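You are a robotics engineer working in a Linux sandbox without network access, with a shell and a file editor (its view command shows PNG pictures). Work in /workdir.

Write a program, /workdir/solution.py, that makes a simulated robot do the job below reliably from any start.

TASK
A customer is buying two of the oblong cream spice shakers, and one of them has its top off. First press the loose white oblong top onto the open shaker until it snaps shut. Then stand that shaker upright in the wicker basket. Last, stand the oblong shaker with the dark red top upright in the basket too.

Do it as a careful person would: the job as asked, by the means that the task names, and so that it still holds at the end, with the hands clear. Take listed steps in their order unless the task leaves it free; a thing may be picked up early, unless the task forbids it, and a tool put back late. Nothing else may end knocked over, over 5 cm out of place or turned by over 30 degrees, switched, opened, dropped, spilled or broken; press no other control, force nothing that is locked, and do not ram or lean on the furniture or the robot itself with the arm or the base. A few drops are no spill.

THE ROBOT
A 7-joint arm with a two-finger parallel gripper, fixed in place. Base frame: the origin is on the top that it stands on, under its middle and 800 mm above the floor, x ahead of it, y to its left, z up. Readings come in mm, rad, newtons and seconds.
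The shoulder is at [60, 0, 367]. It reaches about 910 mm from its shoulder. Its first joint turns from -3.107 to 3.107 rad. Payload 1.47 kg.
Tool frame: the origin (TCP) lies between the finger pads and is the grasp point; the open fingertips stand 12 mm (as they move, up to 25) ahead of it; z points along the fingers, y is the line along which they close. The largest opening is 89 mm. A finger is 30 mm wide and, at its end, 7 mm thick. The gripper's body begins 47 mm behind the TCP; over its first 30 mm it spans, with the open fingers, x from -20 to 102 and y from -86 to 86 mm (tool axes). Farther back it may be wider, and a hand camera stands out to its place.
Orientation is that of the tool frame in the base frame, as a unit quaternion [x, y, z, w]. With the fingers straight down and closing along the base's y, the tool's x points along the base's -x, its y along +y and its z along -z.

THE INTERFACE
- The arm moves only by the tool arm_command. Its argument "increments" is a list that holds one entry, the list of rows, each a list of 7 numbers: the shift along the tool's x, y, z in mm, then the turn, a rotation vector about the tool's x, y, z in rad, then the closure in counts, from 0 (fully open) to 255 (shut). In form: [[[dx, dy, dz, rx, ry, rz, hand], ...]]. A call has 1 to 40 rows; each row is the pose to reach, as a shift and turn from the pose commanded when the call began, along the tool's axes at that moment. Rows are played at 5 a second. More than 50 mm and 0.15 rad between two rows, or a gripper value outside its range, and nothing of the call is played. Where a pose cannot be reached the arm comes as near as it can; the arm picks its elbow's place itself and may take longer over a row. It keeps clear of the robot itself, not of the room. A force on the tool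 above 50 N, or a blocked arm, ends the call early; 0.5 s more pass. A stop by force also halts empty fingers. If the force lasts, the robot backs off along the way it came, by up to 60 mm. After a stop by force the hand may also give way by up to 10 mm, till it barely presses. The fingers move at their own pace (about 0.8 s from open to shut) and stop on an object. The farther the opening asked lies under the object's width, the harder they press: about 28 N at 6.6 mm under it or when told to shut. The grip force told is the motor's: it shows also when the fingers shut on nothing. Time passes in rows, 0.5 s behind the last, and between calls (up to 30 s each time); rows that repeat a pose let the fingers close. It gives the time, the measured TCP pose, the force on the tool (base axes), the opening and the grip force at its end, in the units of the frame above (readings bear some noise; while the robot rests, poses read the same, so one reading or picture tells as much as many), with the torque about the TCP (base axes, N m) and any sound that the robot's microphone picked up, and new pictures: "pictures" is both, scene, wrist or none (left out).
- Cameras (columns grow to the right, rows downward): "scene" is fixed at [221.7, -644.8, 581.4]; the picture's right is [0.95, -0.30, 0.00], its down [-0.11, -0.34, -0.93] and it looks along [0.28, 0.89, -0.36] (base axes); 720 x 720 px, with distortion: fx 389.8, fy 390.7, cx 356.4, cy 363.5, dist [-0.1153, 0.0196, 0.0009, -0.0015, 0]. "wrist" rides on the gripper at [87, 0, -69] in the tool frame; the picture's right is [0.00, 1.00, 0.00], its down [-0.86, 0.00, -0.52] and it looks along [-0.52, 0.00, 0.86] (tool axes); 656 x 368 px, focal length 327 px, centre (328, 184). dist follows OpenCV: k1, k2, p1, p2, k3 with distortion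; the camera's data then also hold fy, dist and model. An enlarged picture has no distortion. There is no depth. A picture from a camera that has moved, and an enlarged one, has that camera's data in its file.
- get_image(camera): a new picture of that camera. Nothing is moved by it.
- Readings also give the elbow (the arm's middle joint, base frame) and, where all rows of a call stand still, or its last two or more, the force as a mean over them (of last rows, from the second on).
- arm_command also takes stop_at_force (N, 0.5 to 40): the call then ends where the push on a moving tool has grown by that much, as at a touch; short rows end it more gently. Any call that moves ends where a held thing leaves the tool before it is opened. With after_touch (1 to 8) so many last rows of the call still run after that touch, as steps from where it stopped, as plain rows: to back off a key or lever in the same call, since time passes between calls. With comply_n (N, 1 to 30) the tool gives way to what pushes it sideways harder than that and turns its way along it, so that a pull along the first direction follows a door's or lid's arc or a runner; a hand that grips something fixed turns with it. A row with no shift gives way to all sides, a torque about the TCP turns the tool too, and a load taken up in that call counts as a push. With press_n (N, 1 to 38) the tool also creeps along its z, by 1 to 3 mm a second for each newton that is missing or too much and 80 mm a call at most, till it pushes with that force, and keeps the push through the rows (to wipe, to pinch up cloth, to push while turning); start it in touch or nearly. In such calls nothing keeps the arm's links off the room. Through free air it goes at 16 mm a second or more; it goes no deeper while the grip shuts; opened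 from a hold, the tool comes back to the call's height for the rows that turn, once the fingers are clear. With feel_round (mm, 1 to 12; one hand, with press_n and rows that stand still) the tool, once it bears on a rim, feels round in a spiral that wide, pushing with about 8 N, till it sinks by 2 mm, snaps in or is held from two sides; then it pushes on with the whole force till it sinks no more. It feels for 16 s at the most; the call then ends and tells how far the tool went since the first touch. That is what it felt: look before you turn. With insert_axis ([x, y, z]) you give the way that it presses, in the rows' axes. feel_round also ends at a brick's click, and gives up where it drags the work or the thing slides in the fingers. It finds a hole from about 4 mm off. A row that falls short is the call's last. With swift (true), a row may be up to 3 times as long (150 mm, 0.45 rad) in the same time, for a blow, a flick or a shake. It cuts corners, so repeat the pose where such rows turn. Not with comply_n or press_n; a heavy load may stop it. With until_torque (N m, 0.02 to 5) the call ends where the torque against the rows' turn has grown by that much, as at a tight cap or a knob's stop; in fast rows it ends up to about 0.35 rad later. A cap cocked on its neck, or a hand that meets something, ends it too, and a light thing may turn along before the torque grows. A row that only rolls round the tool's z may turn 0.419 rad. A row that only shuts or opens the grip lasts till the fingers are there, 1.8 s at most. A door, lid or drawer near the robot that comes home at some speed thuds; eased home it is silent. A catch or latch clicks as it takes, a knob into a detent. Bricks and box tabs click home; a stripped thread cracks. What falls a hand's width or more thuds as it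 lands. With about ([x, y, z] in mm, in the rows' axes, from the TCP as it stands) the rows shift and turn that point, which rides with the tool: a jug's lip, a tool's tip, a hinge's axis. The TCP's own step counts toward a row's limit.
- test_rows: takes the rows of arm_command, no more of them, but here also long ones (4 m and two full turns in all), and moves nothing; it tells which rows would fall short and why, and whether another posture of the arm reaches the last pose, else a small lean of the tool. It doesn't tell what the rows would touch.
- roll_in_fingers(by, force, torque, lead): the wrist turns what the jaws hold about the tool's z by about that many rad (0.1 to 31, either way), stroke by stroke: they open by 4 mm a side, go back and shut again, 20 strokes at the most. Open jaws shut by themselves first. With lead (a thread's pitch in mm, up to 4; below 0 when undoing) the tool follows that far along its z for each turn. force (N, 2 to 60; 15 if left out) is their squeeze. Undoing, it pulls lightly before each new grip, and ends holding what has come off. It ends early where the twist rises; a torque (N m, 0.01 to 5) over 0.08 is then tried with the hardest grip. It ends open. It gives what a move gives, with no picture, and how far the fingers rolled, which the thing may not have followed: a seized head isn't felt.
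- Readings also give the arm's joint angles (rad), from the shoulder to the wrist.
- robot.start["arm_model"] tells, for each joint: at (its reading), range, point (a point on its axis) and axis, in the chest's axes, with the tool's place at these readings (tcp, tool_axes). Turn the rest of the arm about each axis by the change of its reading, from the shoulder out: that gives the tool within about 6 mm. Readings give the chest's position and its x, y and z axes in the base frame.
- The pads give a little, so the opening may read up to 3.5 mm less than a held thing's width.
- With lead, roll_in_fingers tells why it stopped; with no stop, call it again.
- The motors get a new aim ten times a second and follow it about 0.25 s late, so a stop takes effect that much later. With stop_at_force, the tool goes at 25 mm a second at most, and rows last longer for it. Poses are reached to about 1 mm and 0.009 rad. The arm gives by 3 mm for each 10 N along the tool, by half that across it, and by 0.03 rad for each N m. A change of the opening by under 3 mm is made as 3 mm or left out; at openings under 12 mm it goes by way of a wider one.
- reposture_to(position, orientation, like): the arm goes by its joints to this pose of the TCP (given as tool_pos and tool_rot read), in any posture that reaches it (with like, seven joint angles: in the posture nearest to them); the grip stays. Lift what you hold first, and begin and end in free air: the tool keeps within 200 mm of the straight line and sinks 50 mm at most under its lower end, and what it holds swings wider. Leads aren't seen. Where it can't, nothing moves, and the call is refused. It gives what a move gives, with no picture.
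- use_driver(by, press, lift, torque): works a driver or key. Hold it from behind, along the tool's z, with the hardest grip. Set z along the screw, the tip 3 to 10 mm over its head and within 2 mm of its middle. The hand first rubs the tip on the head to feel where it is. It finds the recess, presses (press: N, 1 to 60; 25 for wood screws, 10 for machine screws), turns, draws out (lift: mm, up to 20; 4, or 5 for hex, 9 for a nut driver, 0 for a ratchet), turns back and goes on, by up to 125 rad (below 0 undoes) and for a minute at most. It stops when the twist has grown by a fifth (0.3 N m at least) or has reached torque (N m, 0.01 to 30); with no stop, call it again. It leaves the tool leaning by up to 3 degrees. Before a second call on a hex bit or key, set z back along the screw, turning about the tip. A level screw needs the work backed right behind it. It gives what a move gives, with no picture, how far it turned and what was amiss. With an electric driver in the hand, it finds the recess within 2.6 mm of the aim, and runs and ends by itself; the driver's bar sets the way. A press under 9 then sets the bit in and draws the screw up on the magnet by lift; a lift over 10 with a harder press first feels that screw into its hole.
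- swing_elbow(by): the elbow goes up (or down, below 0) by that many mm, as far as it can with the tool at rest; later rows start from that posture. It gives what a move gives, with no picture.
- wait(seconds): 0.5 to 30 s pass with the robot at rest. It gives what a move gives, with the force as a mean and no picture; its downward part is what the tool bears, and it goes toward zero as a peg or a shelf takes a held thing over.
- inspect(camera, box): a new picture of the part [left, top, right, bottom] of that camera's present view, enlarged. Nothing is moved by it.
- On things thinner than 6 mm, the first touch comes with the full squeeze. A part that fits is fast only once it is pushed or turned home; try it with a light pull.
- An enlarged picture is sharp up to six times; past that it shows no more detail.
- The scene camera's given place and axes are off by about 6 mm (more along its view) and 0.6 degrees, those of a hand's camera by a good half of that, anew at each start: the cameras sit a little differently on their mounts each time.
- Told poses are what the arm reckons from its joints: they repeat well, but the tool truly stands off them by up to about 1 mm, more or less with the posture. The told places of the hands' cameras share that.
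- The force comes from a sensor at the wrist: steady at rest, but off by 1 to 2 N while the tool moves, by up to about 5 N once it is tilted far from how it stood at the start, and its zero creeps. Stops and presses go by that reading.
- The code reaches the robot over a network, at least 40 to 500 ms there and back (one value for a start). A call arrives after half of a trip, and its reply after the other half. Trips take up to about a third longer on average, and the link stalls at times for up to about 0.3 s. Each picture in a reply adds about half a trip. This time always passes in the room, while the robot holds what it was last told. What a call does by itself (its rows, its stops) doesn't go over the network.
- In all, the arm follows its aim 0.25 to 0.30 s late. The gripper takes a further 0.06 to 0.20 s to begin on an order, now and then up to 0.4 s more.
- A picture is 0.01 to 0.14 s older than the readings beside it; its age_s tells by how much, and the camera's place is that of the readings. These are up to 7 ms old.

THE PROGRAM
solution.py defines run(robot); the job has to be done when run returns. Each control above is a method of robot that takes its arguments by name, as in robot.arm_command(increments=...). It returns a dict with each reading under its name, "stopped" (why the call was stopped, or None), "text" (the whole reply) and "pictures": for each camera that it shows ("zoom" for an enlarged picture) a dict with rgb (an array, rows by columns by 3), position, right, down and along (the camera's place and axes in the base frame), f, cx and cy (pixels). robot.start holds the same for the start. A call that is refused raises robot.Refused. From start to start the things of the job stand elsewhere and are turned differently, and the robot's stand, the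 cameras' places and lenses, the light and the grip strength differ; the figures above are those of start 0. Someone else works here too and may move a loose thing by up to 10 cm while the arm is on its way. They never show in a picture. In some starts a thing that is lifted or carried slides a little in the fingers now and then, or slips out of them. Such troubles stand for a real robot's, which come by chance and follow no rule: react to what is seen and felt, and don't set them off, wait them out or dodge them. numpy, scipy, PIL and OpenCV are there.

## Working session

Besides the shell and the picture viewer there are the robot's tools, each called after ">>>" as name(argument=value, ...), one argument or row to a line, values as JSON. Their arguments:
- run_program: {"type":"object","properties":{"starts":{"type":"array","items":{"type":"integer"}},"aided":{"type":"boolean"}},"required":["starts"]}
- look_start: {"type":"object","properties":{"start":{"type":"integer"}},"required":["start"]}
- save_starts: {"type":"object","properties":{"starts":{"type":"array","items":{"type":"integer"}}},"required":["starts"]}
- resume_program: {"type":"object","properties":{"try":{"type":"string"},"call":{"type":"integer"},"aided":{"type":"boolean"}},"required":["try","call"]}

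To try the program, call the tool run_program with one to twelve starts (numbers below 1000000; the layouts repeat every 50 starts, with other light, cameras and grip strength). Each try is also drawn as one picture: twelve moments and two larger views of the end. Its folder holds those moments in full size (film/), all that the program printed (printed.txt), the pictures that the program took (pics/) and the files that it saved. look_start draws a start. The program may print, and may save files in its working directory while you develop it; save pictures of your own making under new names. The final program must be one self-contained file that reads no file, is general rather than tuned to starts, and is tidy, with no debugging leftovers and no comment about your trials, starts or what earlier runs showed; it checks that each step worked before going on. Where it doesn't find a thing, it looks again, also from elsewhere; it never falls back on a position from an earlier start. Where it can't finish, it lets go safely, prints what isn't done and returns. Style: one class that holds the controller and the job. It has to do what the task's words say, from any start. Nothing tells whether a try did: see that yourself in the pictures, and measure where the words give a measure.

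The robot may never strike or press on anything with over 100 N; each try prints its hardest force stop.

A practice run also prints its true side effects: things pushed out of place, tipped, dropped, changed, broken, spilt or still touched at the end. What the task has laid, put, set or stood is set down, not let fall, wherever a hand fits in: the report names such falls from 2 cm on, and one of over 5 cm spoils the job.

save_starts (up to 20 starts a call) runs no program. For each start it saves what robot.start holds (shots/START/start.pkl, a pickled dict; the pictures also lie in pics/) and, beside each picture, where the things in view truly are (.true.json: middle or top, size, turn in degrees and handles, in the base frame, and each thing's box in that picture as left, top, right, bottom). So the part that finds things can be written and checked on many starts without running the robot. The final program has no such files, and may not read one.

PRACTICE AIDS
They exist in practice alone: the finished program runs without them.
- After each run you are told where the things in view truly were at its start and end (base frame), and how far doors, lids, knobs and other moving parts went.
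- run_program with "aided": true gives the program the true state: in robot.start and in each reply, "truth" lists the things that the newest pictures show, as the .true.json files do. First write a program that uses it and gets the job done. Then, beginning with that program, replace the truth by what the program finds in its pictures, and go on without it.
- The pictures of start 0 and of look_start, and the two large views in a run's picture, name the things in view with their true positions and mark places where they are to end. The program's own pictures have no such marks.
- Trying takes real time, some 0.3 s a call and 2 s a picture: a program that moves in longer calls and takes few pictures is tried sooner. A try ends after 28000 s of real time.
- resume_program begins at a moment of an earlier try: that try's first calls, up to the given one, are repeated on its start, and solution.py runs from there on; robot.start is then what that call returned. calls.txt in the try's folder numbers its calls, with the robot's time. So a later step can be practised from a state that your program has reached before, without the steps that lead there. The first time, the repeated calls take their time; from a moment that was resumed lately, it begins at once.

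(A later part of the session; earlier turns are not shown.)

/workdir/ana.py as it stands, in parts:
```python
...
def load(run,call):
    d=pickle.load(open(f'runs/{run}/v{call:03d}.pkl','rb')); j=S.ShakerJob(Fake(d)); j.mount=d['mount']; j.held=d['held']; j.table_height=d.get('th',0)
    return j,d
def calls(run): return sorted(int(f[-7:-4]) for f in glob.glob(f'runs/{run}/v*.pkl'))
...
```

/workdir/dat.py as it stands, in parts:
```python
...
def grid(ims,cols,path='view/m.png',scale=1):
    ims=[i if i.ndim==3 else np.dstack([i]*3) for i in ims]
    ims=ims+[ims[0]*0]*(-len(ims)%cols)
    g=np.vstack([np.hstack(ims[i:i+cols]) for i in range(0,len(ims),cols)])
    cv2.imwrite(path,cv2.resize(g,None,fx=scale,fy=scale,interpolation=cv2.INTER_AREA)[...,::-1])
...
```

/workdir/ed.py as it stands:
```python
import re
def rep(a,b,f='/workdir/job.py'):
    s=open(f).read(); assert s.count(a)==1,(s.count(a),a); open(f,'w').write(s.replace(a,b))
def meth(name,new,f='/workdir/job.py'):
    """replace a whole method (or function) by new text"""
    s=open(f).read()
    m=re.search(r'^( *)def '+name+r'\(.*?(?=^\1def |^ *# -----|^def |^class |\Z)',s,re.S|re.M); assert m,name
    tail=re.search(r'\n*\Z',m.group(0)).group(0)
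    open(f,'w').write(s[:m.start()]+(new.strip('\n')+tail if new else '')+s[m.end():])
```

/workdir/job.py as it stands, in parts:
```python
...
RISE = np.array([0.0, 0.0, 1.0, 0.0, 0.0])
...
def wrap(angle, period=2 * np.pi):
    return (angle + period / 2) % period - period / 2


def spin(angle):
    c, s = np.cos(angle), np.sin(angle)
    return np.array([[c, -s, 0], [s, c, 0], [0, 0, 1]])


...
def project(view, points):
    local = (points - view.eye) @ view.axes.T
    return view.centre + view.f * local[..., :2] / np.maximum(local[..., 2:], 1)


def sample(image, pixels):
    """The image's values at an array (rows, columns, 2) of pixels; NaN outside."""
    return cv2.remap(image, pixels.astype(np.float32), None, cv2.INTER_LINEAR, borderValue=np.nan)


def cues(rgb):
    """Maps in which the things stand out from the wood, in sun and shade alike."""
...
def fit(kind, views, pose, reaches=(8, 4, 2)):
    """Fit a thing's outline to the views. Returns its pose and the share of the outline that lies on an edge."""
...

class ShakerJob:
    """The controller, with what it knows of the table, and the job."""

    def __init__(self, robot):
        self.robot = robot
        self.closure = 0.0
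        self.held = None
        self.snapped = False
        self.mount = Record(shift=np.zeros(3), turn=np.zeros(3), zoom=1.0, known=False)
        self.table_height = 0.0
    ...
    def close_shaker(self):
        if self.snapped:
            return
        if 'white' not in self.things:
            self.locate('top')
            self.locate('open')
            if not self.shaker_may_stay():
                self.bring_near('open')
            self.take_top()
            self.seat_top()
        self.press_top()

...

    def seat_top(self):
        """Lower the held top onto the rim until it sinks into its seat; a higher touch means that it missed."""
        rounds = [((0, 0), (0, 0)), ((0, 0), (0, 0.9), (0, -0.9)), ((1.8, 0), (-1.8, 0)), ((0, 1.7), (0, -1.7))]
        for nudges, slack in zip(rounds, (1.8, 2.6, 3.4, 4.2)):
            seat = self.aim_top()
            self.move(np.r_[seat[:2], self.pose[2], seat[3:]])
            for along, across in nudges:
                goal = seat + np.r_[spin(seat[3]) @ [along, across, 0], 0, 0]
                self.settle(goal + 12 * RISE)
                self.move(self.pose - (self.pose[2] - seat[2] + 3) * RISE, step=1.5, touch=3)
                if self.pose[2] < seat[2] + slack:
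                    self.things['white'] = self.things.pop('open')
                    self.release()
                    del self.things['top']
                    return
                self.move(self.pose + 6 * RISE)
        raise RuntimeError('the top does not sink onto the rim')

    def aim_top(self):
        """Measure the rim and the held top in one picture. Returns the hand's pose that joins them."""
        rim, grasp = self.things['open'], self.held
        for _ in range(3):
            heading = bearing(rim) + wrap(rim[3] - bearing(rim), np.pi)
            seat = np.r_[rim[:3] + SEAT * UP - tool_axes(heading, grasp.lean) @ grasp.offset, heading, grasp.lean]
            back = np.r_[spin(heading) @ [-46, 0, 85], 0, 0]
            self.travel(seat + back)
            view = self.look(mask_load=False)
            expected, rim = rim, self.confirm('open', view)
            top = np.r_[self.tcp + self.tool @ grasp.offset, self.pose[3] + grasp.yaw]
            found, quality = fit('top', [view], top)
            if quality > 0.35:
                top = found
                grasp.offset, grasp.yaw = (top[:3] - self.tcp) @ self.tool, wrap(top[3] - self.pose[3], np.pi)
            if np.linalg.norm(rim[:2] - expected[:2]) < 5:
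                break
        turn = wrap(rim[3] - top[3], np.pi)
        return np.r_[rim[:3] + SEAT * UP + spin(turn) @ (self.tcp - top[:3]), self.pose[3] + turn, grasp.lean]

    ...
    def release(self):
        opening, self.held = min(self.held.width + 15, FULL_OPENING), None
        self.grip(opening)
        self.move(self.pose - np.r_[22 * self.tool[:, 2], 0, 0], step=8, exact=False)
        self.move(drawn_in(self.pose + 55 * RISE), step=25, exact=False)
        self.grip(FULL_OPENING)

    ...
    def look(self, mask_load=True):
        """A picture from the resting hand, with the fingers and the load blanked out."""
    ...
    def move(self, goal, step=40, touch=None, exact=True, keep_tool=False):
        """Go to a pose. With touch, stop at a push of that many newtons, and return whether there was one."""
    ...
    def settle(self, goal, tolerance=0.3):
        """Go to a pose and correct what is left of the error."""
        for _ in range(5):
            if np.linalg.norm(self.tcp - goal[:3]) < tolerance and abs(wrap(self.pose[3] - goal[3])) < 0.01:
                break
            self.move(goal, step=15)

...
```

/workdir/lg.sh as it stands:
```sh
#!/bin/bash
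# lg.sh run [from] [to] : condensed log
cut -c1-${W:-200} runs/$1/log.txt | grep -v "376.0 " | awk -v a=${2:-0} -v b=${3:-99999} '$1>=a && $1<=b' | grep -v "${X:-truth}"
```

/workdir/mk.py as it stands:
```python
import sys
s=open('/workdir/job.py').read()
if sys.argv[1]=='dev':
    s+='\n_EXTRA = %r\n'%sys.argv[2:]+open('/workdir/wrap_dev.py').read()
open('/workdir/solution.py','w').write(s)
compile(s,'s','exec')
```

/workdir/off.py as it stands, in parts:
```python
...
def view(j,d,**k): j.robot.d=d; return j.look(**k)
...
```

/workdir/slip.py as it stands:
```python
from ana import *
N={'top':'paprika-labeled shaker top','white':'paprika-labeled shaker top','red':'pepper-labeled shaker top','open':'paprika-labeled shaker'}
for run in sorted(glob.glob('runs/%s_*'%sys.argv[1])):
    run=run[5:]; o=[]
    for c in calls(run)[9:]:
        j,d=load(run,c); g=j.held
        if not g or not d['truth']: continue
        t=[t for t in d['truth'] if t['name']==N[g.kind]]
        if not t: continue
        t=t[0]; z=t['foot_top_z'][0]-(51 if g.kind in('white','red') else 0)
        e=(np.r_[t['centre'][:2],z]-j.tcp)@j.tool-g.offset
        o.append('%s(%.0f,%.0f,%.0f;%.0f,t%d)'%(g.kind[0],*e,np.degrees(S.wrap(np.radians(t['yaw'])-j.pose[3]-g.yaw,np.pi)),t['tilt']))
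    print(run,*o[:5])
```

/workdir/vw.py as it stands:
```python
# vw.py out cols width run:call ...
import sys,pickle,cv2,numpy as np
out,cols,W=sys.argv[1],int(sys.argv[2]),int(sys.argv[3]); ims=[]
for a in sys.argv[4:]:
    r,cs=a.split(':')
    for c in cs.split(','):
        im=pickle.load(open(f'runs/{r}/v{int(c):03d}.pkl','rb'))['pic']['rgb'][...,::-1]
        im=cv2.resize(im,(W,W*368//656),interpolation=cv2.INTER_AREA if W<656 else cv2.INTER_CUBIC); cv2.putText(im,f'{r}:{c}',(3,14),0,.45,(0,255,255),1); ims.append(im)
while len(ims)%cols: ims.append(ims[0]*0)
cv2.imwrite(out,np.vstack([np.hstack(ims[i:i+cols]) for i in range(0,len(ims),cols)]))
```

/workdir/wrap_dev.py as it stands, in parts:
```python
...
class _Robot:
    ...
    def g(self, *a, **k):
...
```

```bash
cd /workdir && python3 vw.py /tmp/a.png 2 656 019_start83:096,111 019_start75:063 019_start82:077,095 019_start78:029; python3 slip.py 019 | grep -E "start(83|82|75|78)";  W=170 X=zzzz ./lg.sh 019_start78 29 60 | grep truth | cut -c1-90 | uniq -f2;  W=190 X=zzzz ./lg.sh 019_start82 77 100 | sed 's/BK=[^;]*;//; s/RED=[^;]*//; s/the force on the tool.*//'
```

```text
019_start75 t(-1,-1,-0;-3,t0) w(-0,0,-0;-0,t0) r(-1,-1,0;0,t0)
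019_start78 t(-0,0,0;-0,t0) w(-0,-0,-0;-0,t0) r(0,-1,1;-1,t0)
019_start82 t(-0,-1,-0;-1,t0) t(-1,-1,-1;-4,t1) w(-1,-0,1;0,t1) r(-1,0,0;0,t0)
019_start83 t(-2,1,0;-0,t0) t(7,-2,-1;-3,t0) t(7,-2,-0;1,t1) t(6,-2,0;0,t1) t(-1,0,-1;-4,t0)
  29   54.5         truth SH=[772.0, -80.0, 30.0] 108.0deg; BK=[534.0, -51.0, 41.0] -162.0
  38   70.5     truth SH=[837.0, -70.0, 30.0] 116.0deg; BK=[534.0, -51.0, 41.0] -162.0deg
  42   76.5     truth SH=[837.0, -70.0, 30.0] 116.0deg; BK=[534.0, -51.0, 41.0] -162.0deg;
  52   91.3     truth SH=[837.0, -70.0, 30.0] 116.0deg; BK=[534.0, -51.0, 41.0] -162.0deg
  54   94.3     truth SH=[837.0, -70.0, 30.0] 116.0deg; BK=[534.0, -51.0, 41.0] -162.0deg;
  57  105.4       truth SH=[837.0, -70.0, 30.0] 116.0deg; BK=[534.0, -51.0, 41.0] -162.0de
  77  133.7         truth SH=[756.0, 82.0, 30.0] -45.0deg;  TOP=[724.0, 115.0, 145.0] -46.0deg
  77  133.7       fit open [756.2 81.3 0.00 2.35] -> [755.7 81.6 0.00 2.35] 134.7deg q=0.98
  77  133.7       fit top [723.9 114.3 137.8 -0.79] -> [724.0 114.1 137.8 -0.79] -45.3deg q=0.65
  77  133.7      = aim_top [756.3 81.1 76.7 -0.79 0.00] 
  84  141.6     *  {'stop_at_force': 3} tcp [756.4, 81.2, 84.3] F [0.2, -0.1, 0.6] w 47.2 stopped in row 7: 
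  91  148.6     *  {'stop_at_force': 3} tcp [755.9, 80.8, 84.5] F [0.5, -0.2, 0.9] w 47.2 stopped in row 7: 
  92  149.6     aim_top
  92  149.6       travel [723.9 113.9 161.7 -0.79 0.00]
  95  153.3         truth SH=[756.0, 82.0, 30.0] -45.0deg;  TOP=[723.0, 115.0, 145.0] -49.0deg tilt1
  95  153.3       fit open [755.7 81.6 0.00 2.35] -> [755.8 81.4 0.00 2.35] 134.6deg q=0.98
  95  153.3       fit top [723.2 114.0 136.3 -0.79] -> [722.8 114.6 136.3 -0.85] -48.4deg q=0.68
  95  153.3      = aim_top [756.9 80.5 76.7 -0.74 0.00] 
```

View /tmp/a.png

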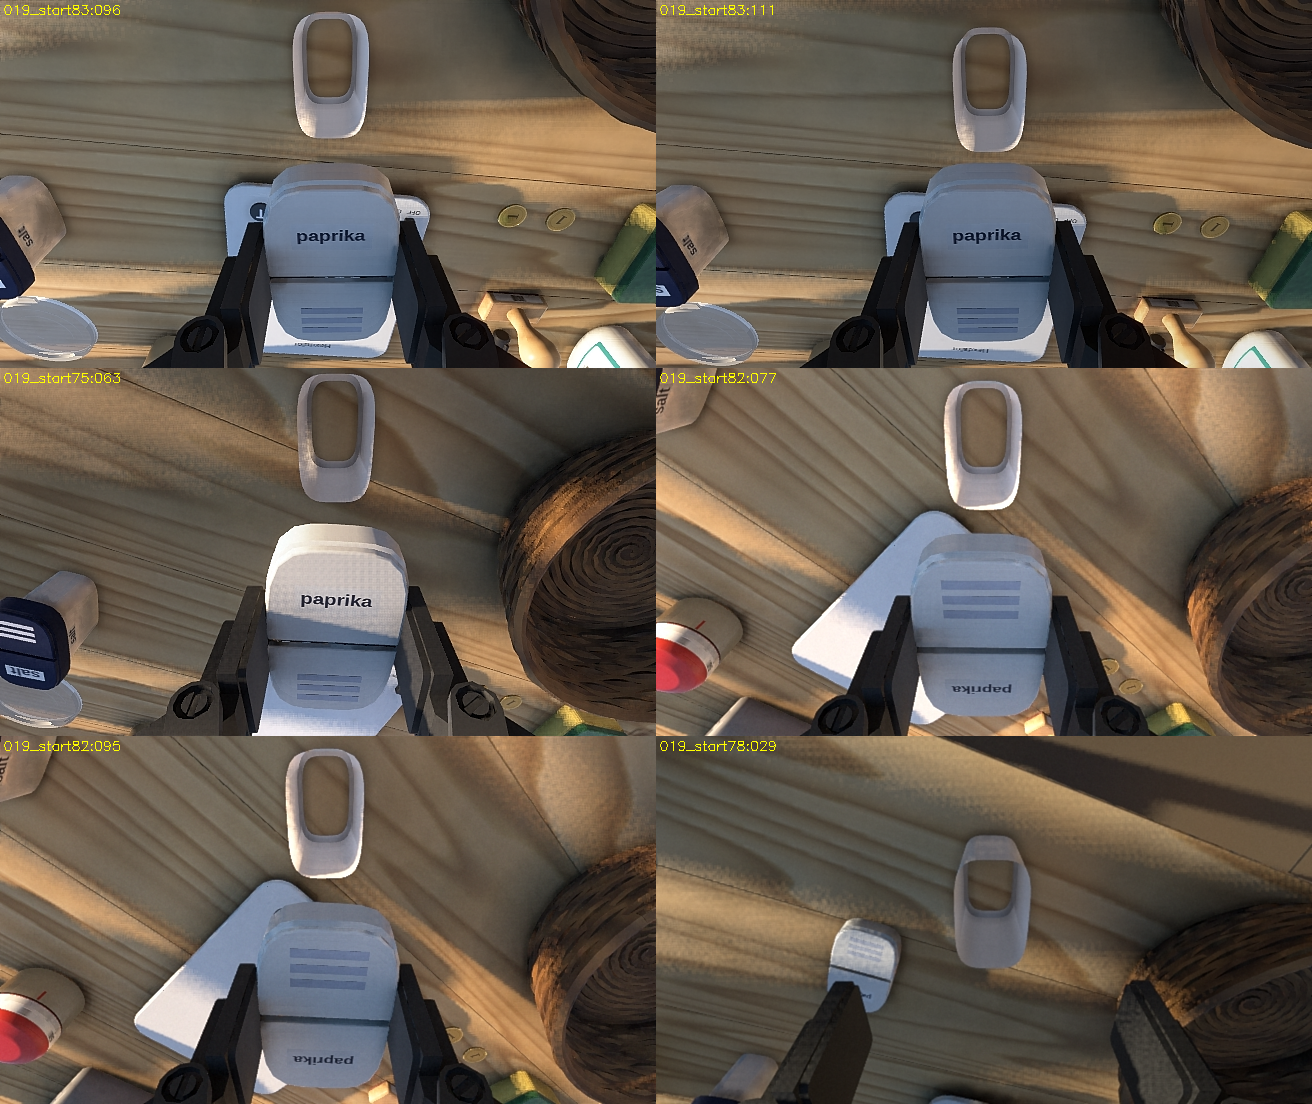

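```bash
cd /workdir && cat > h1.py <<'E'
from ana import *
def find_hinge(view, pose):
    shifts, slopes = (grid.ravel() for grid in np.meshgrid(np.arange(-10, 10, 0.2), np.arange(-0.16, 0.16, 0.004)))
    across = np.linspace(-18, 18, 19)
    along = shifts[:, None] - slopes[:, None] * across
    line = np.dstack([along, across + 0 * along, 15 + 0 * along])
    behind, on, ahead = (S.sample(view.cues['dark'], S.project(view, pose[:3] + (line + [x, 0, 0]) @ S.spin(pose[3]).T))
                         for x in (-2.5, 0, 2.5))
    depth = np.nan_to_num(on - np.maximum(behind, ahead)).mean(1)
    best = depth.argmax()
    return pose + np.r_[shifts[best] * S.spin(pose[3])[:, 0], slopes[best]], depth[best]
if __name__=='__main__':
  for run in sorted(glob.glob('runs/01[789]_*')):
    run=run[5:]
    for c in calls(run)[9:]:
        j,d=load(run,c); g=j.held
        if not g or g.kind!='top': continue
        t=[t for t in d['truth'] if t['name']=='paprika-labeled shaker top'][0]
        if t['tilt']>90: continue
        fl=[t for t in d['truth'] if t['name']=='paprika-labeled shaker flap'][0]
        side=np.sign((np.array(fl['centre'])-t['centre'])@j.tool[:,0])
        v=j.look(mask_load=False)
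        p0=np.r_[j.tcp+j.tool@[0,0,g.offset[2]],j.pose[3]]
        h,dep=find_hinge(v,p0)
        f,q=S.fit('top',[v],h,(2,1.5))
        R=S.spin(j.pose[3]); tr=np.r_[t['centre'][:2],p0[2],np.radians(t['yaw'])]
        F=lambda p:'%5.1f %5.1f %5.1f'%(*((p-p0)[:3]@R)[:2],np.degrees(S.wrap(p[3]-p0[3],np.pi)))
        print(run,c,'side%+d'%side,'hinge',F(h),'d%.2f'%dep,'| fit',F(f),'q%.2f'%q,'| truth',F(tr),'| f-h %.1f %.1f'%(((f-h)[:3]@R)[0],np.degrees(f[3]-h[3])))
E
python3 h1.py
```

```text
017_start28 83 side-1 hinge  -2.2  -0.0  -0.2 d0.44 | fit  -1.9  -0.1  -1.2 q0.46 | truth  -1.6   0.6  -0.3 | f-h 0.3 -1.0
017_start50 81 side+1 hinge   0.8  -0.0   0.2 d0.53 | fit   0.2  -0.5  -0.1 q0.70 | truth  -0.2   0.4  -0.5 | f-h -0.6 -0.4
017_start52 61 side+1 hinge   0.2  -0.0  -0.9 d0.63 | fit  -0.4   0.6  -0.0 q0.80 | truth  -1.1   0.6   0.4 | f-h -0.6 0.9
017_start52 107 side+1 hinge   1.0   0.0  -0.5 d0.62 | fit   0.5   0.6   0.3 q0.82 | truth  -1.2   0.7   0.2 | f-h -0.5 0.7
017_start54 77 side-1 hinge  -0.0  -0.0  -0.2 d0.59 | fit   0.2  -0.7  -0.1 q0.99 | truth  -0.3   0.3   0.3 | f-h 0.2 0.1
017_start55 75 side+1 hinge   1.8  -0.0   0.0 d0.48 | fit   0.8   0.2  -0.8 q0.98 | truth  -0.9  -1.0  -0.9 | f-h -1.0 -0.8
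017_start57 81 side+1 hinge   1.4   0.0  -0.5 d0.36 | fit   0.6  -0.2   0.2 q0.93 | truth  -1.0  -0.4  -0.2 | f-h -0.8 0.6
017_start58 58 side-1 hinge   1.8   0.0   0.2 d0.68 | fit   1.5  -0.4   0.0 q0.97 | truth  -0.4  -0.4  -0.2 | f-h -0.3 -0.2
017_start59 116 side-1 hinge   1.2   0.0   0.5 d0.61 | fit   1.4  -0.2   0.4 q0.97 | truth   1.1   0.3   0.6 | f-h 0.2 -0.0
018_start60 101 side+1 hinge  -1.4   0.0   2.3 d0.36 | fit  -1.7   0.5   2.4 q0.81 | truth  -1.7   0.0   3.2 | f-h -0.3 0.1
018_start61 75 side-1 hinge  -1.2   0.0   0.5 d0.65 | fit  -0.6  -0.5   0.8 q0.59 | truth  -1.1  -0.2   0.0 | f-h 0.6 0.4
018_start62 78 side-1 hinge  -1.0  -0.0  -0.7 d0.60 | fit  -0.8  -0.4   0.2 q0.98 | truth  -0.8  -0.5  -0.4 | f-h 0.2 0.9
018_start64 98 side-1 hinge  -1.4   0.0   3.0 d0.43 | fit  -0.3   0.1   3.4 q0.52 | truth   0.2   0.1   3.6 | f-h 1.1 0.5
018_start64 116 side-1 hinge  -1.4  -0.0   2.8 d0.46 | fit  -0.3   0.3   4.2 q0.50 | truth   0.5   0.6   4.0 | f-h 1.1 1.4
018_start64 136 side-1 hinge  -2.4   0.0   3.4 d0.50 | fit  -0.3  -0.1   4.7 q0.45 | truth   0.5   0.5   3.9 | f-h 2.1 1.3
018_start64 153 side-1 hinge  -2.8   0.0   3.2 d0.48 | fit  -0.7  -0.2   4.1 q0.45 | truth   1.1   0.2   3.7 | f-h 2.1 0.9
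018_start66 60 side-1 hinge  -0.4  -0.0   0.9 d0.44 | fit   0.3   1.0   0.2 q0.53 | truth   0.8   0.5  -0.1 | f-h 0.7 -0.7
018_start67 59 side-1 hinge   0.8  -0.0   3.2 d0.46 | fit   0.8   0.6   4.1 q0.98 | truth   0.2   0.1   3.7 | f-h -0.0 0.8
018_start68 84 side-1 hinge  -0.0   0.0   0.7 d0.52 | fit   0.1  -0.1  -0.1 q0.57 | truth  -1.1  -0.0   0.8 | f-h 0.1 -0.8
018_start69 60 side-1 hinge   0.2  -0.0  -1.1 d0.59 | fit   0.2  -0.4   0.1 q0.98 | truth  -0.1  -0.4   0.4 | f-h 0.0 1.2
018_start70 63 side-1 hinge   0.6   0.0  -0.5 d0.35 | fit   0.6   0.8  -0.3 q0.96 | truth   1.2  -0.2   0.1 | f-h 0.0 0.1
018_start71 58 side-1 hinge  -0.0  -0.0  -1.1 d0.66 | fit  -0.2   0.2   0.1 q0.99 | truth  -0.6  -0.0  -0.1 | f-h -0.2 1.3
019_start72 80 side-1 hinge   0.2  -0.0  -0.9 d0.38 | fit   0.2  -0.8   0.2 q0.98 | truth   0.5  -0.1   0.5 | f-h 0.0 1.1
019_start73 62 side-1 hinge  -1.0   0.0   0.2 d0.72 | fit  -0.6   0.0   0.0 q0.97 | truth  -0.1   0.2  -0.2 | f-h 0.4 -0.2
019_start74 78 side-1 hinge  -1.0   0.0  -1.1 d0.57 | fit  -0.4  -0.2   0.3 q0.87 | truth  -0.7  -0.6   0.3 | f-h 0.6 1.5
019_start75 63 side-1 hinge  -1.4  -0.0  -2.8 d0.55 | fit  -0.7  -0.0  -3.7 q0.45 | truth  -0.5   0.3  -3.2 | f-h 0.7 -1.0
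019_start76 78 side-1 hinge   0.6   0.0  -0.7 d0.47 | fit   0.6  -0.1   0.5 q0.97 | truth  -0.5  -1.0  -0.2 | f-h 0.0 1.2
019_start77 80 side-1 hinge   0.6   0.0   1.4 d1.17 | fit   0.2   0.1  -0.0 q0.99 | truth  -0.6  -0.5  -0.3 | f-h -0.4 -1.4
019_start78 113 side-1 hinge  -1.0   0.0   0.2 d0.37 | fit  -0.2   0.7   0.1 q0.72 | truth  -0.5  -0.4  -0.3 | f-h 0.8 -0.1
019_start79 75 side-1 hinge  -0.0   0.0   1.6 d0.52 | fit  -0.1  -0.5   0.1 q0.98 | truth   0.1  -0.2  -0.5 | f-h -0.1 -1.5
019_start80 84 side+1 hinge   0.2   0.0   0.2 d0.48 | fit  -0.8  -0.8  -0.0 q0.97 | truth   0.5   0.0   0.3 | f-h -1.0 -0.3
019_start81 61 side+1 hinge   0.6   0.0   0.0 d0.41 | fit   0.1  -0.2   0.3 q0.98 | truth   0.0   0.1  -0.0 | f-h -0.5 0.3
019_start82 77 side+1 hinge  -0.2   0.0  -0.9 d0.51 | fit  -0.9  -0.1  -0.0 q0.65 | truth  -1.3   0.6  -0.6 | f-h -0.7 0.9
019_start82 95 side+1 hinge  -0.8   0.0  -3.9 d0.48 | fit  -1.6   0.1  -2.9 q0.67 | truth  -1.6   0.5  -3.5 | f-h -0.8 1.0
019_start83 96 side-1 hinge  -0.6  -0.0  -0.7 d0.48 | fit   0.1  -0.4   0.0 q0.70 | truth  -1.7  -1.0  -0.2 | f-h 0.7 0.7
019_start83 111 side-1 hinge  -0.6   0.0  -0.2 d0.50 | fit   0.2  -0.3  -0.1 q0.75 | truth  -1.1  -0.5  -0.2 | f-h 0.8 0.2
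019_start83 135 side-1 hinge  -1.4   0.0   3.4 d0.70 | fit  -0.5  -0.1   3.3 q0.74 | truth  -1.4  -0.8   3.4 | f-h 0.9 -0.1
019_start83 153 side-1 hinge  -1.4  -0.0   3.0 d0.71 | fit  -0.6  -0.3   3.6 q0.76 | truth  -1.6  -0.6   2.8 | f-h 0.8 0.6
019_start83 212 side-1 hinge  -1.6  -0.0  -3.9 d0.52 | fit  -0.7  -0.4  -4.0 q0.72 | truth  -1.5  -0.9  -3.8 | f-h 0.9 -0.1
```

```bash
cd /workdir && python3 - <<'E'
from ed import *
rep('''class ShakerJob:
''','''def find_hinge(view, pose):
    """The top's pose, slid lengthwise and turned until its dark hinge line lies across its middle."""
    shifts, turns = (grid.ravel() for grid in np.meshgrid(np.arange(-12, 12, 0.25), np.arange(-0.16, 0.16, 0.005)))
    along, across = np.broadcast_arrays(shifts[:, None] - np.outer(turns, range(-19, 20)), np.arange(-19, 20))
    lines = np.dstack([along, across, np.full(along.shape, 15)])
    behind, on, ahead = (sample(view.cues['dark'], project(view, pose[:3] + (lines + [x, 0, 0]) @ spin(pose[3]).T))
                         for x in (-2.5, 0, 2.5))
    best = np.nan_to_num(on - np.maximum(behind, ahead)).mean(1).argmax()
    return pose + np.r_[shifts[best] * spin(pose[3])[:, 0], turns[best]]


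class ShakerJob:
''')
meth('seat_top','''    def seat_top(self):
        """Lower the held top onto the rim until it sinks into its seat; a higher touch means that it missed."""
        for misses, nudge in enumerate([(0, 0), (0, 0), (0, 0.9), (0, -0.9), (1.8, 0), (-1.8, 0)]):
            seat = self.aim_top()
            seat[:2] += spin(seat[3])[:2, :2] @ nudge
            self.move(np.r_[seat[:2], self.pose[2], seat[3:]])
            self.settle(seat + 12 * RISE)
            self.move(self.pose - (self.pose[2] - seat[2] + 3) * RISE, step=1.5, touch=3)
            if self.pose[2] < seat[2] + 1.8 + 0.5 * misses:
                self.things['white'] = self.things.pop('open')
                self.release()
                del self.things['top']
                return
            self.move(self.pose + 6 * RISE)
        raise RuntimeError('the top does not sink onto the rim')
''')
rep("""            top = np.r_[self.tcp + self.tool @ grasp.offset, self.pose[3] + grasp.yaw]
            found, quality = fit('top', [view], top)
            if quality > 0.35:
                top = found
                grasp.offset, grasp.yaw = (top[:3] - self.tcp) @ self.tool, wrap(top[3] - self.pose[3], np.pi)
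""","""            top = np.r_[self.tcp + self.tool @ (grasp.offset * [1, 0, 1]), self.pose[3]]
            top = fit('top', [view], find_hinge(view, top), (2, 1.5))[0]
            grasp.offset, grasp.yaw = (top[:3] - self.tcp) @ self.tool, wrap(top[3] - self.pose[3], np.pi)
""")
E
python3 mk.py dev
```

```text
(no output)
```

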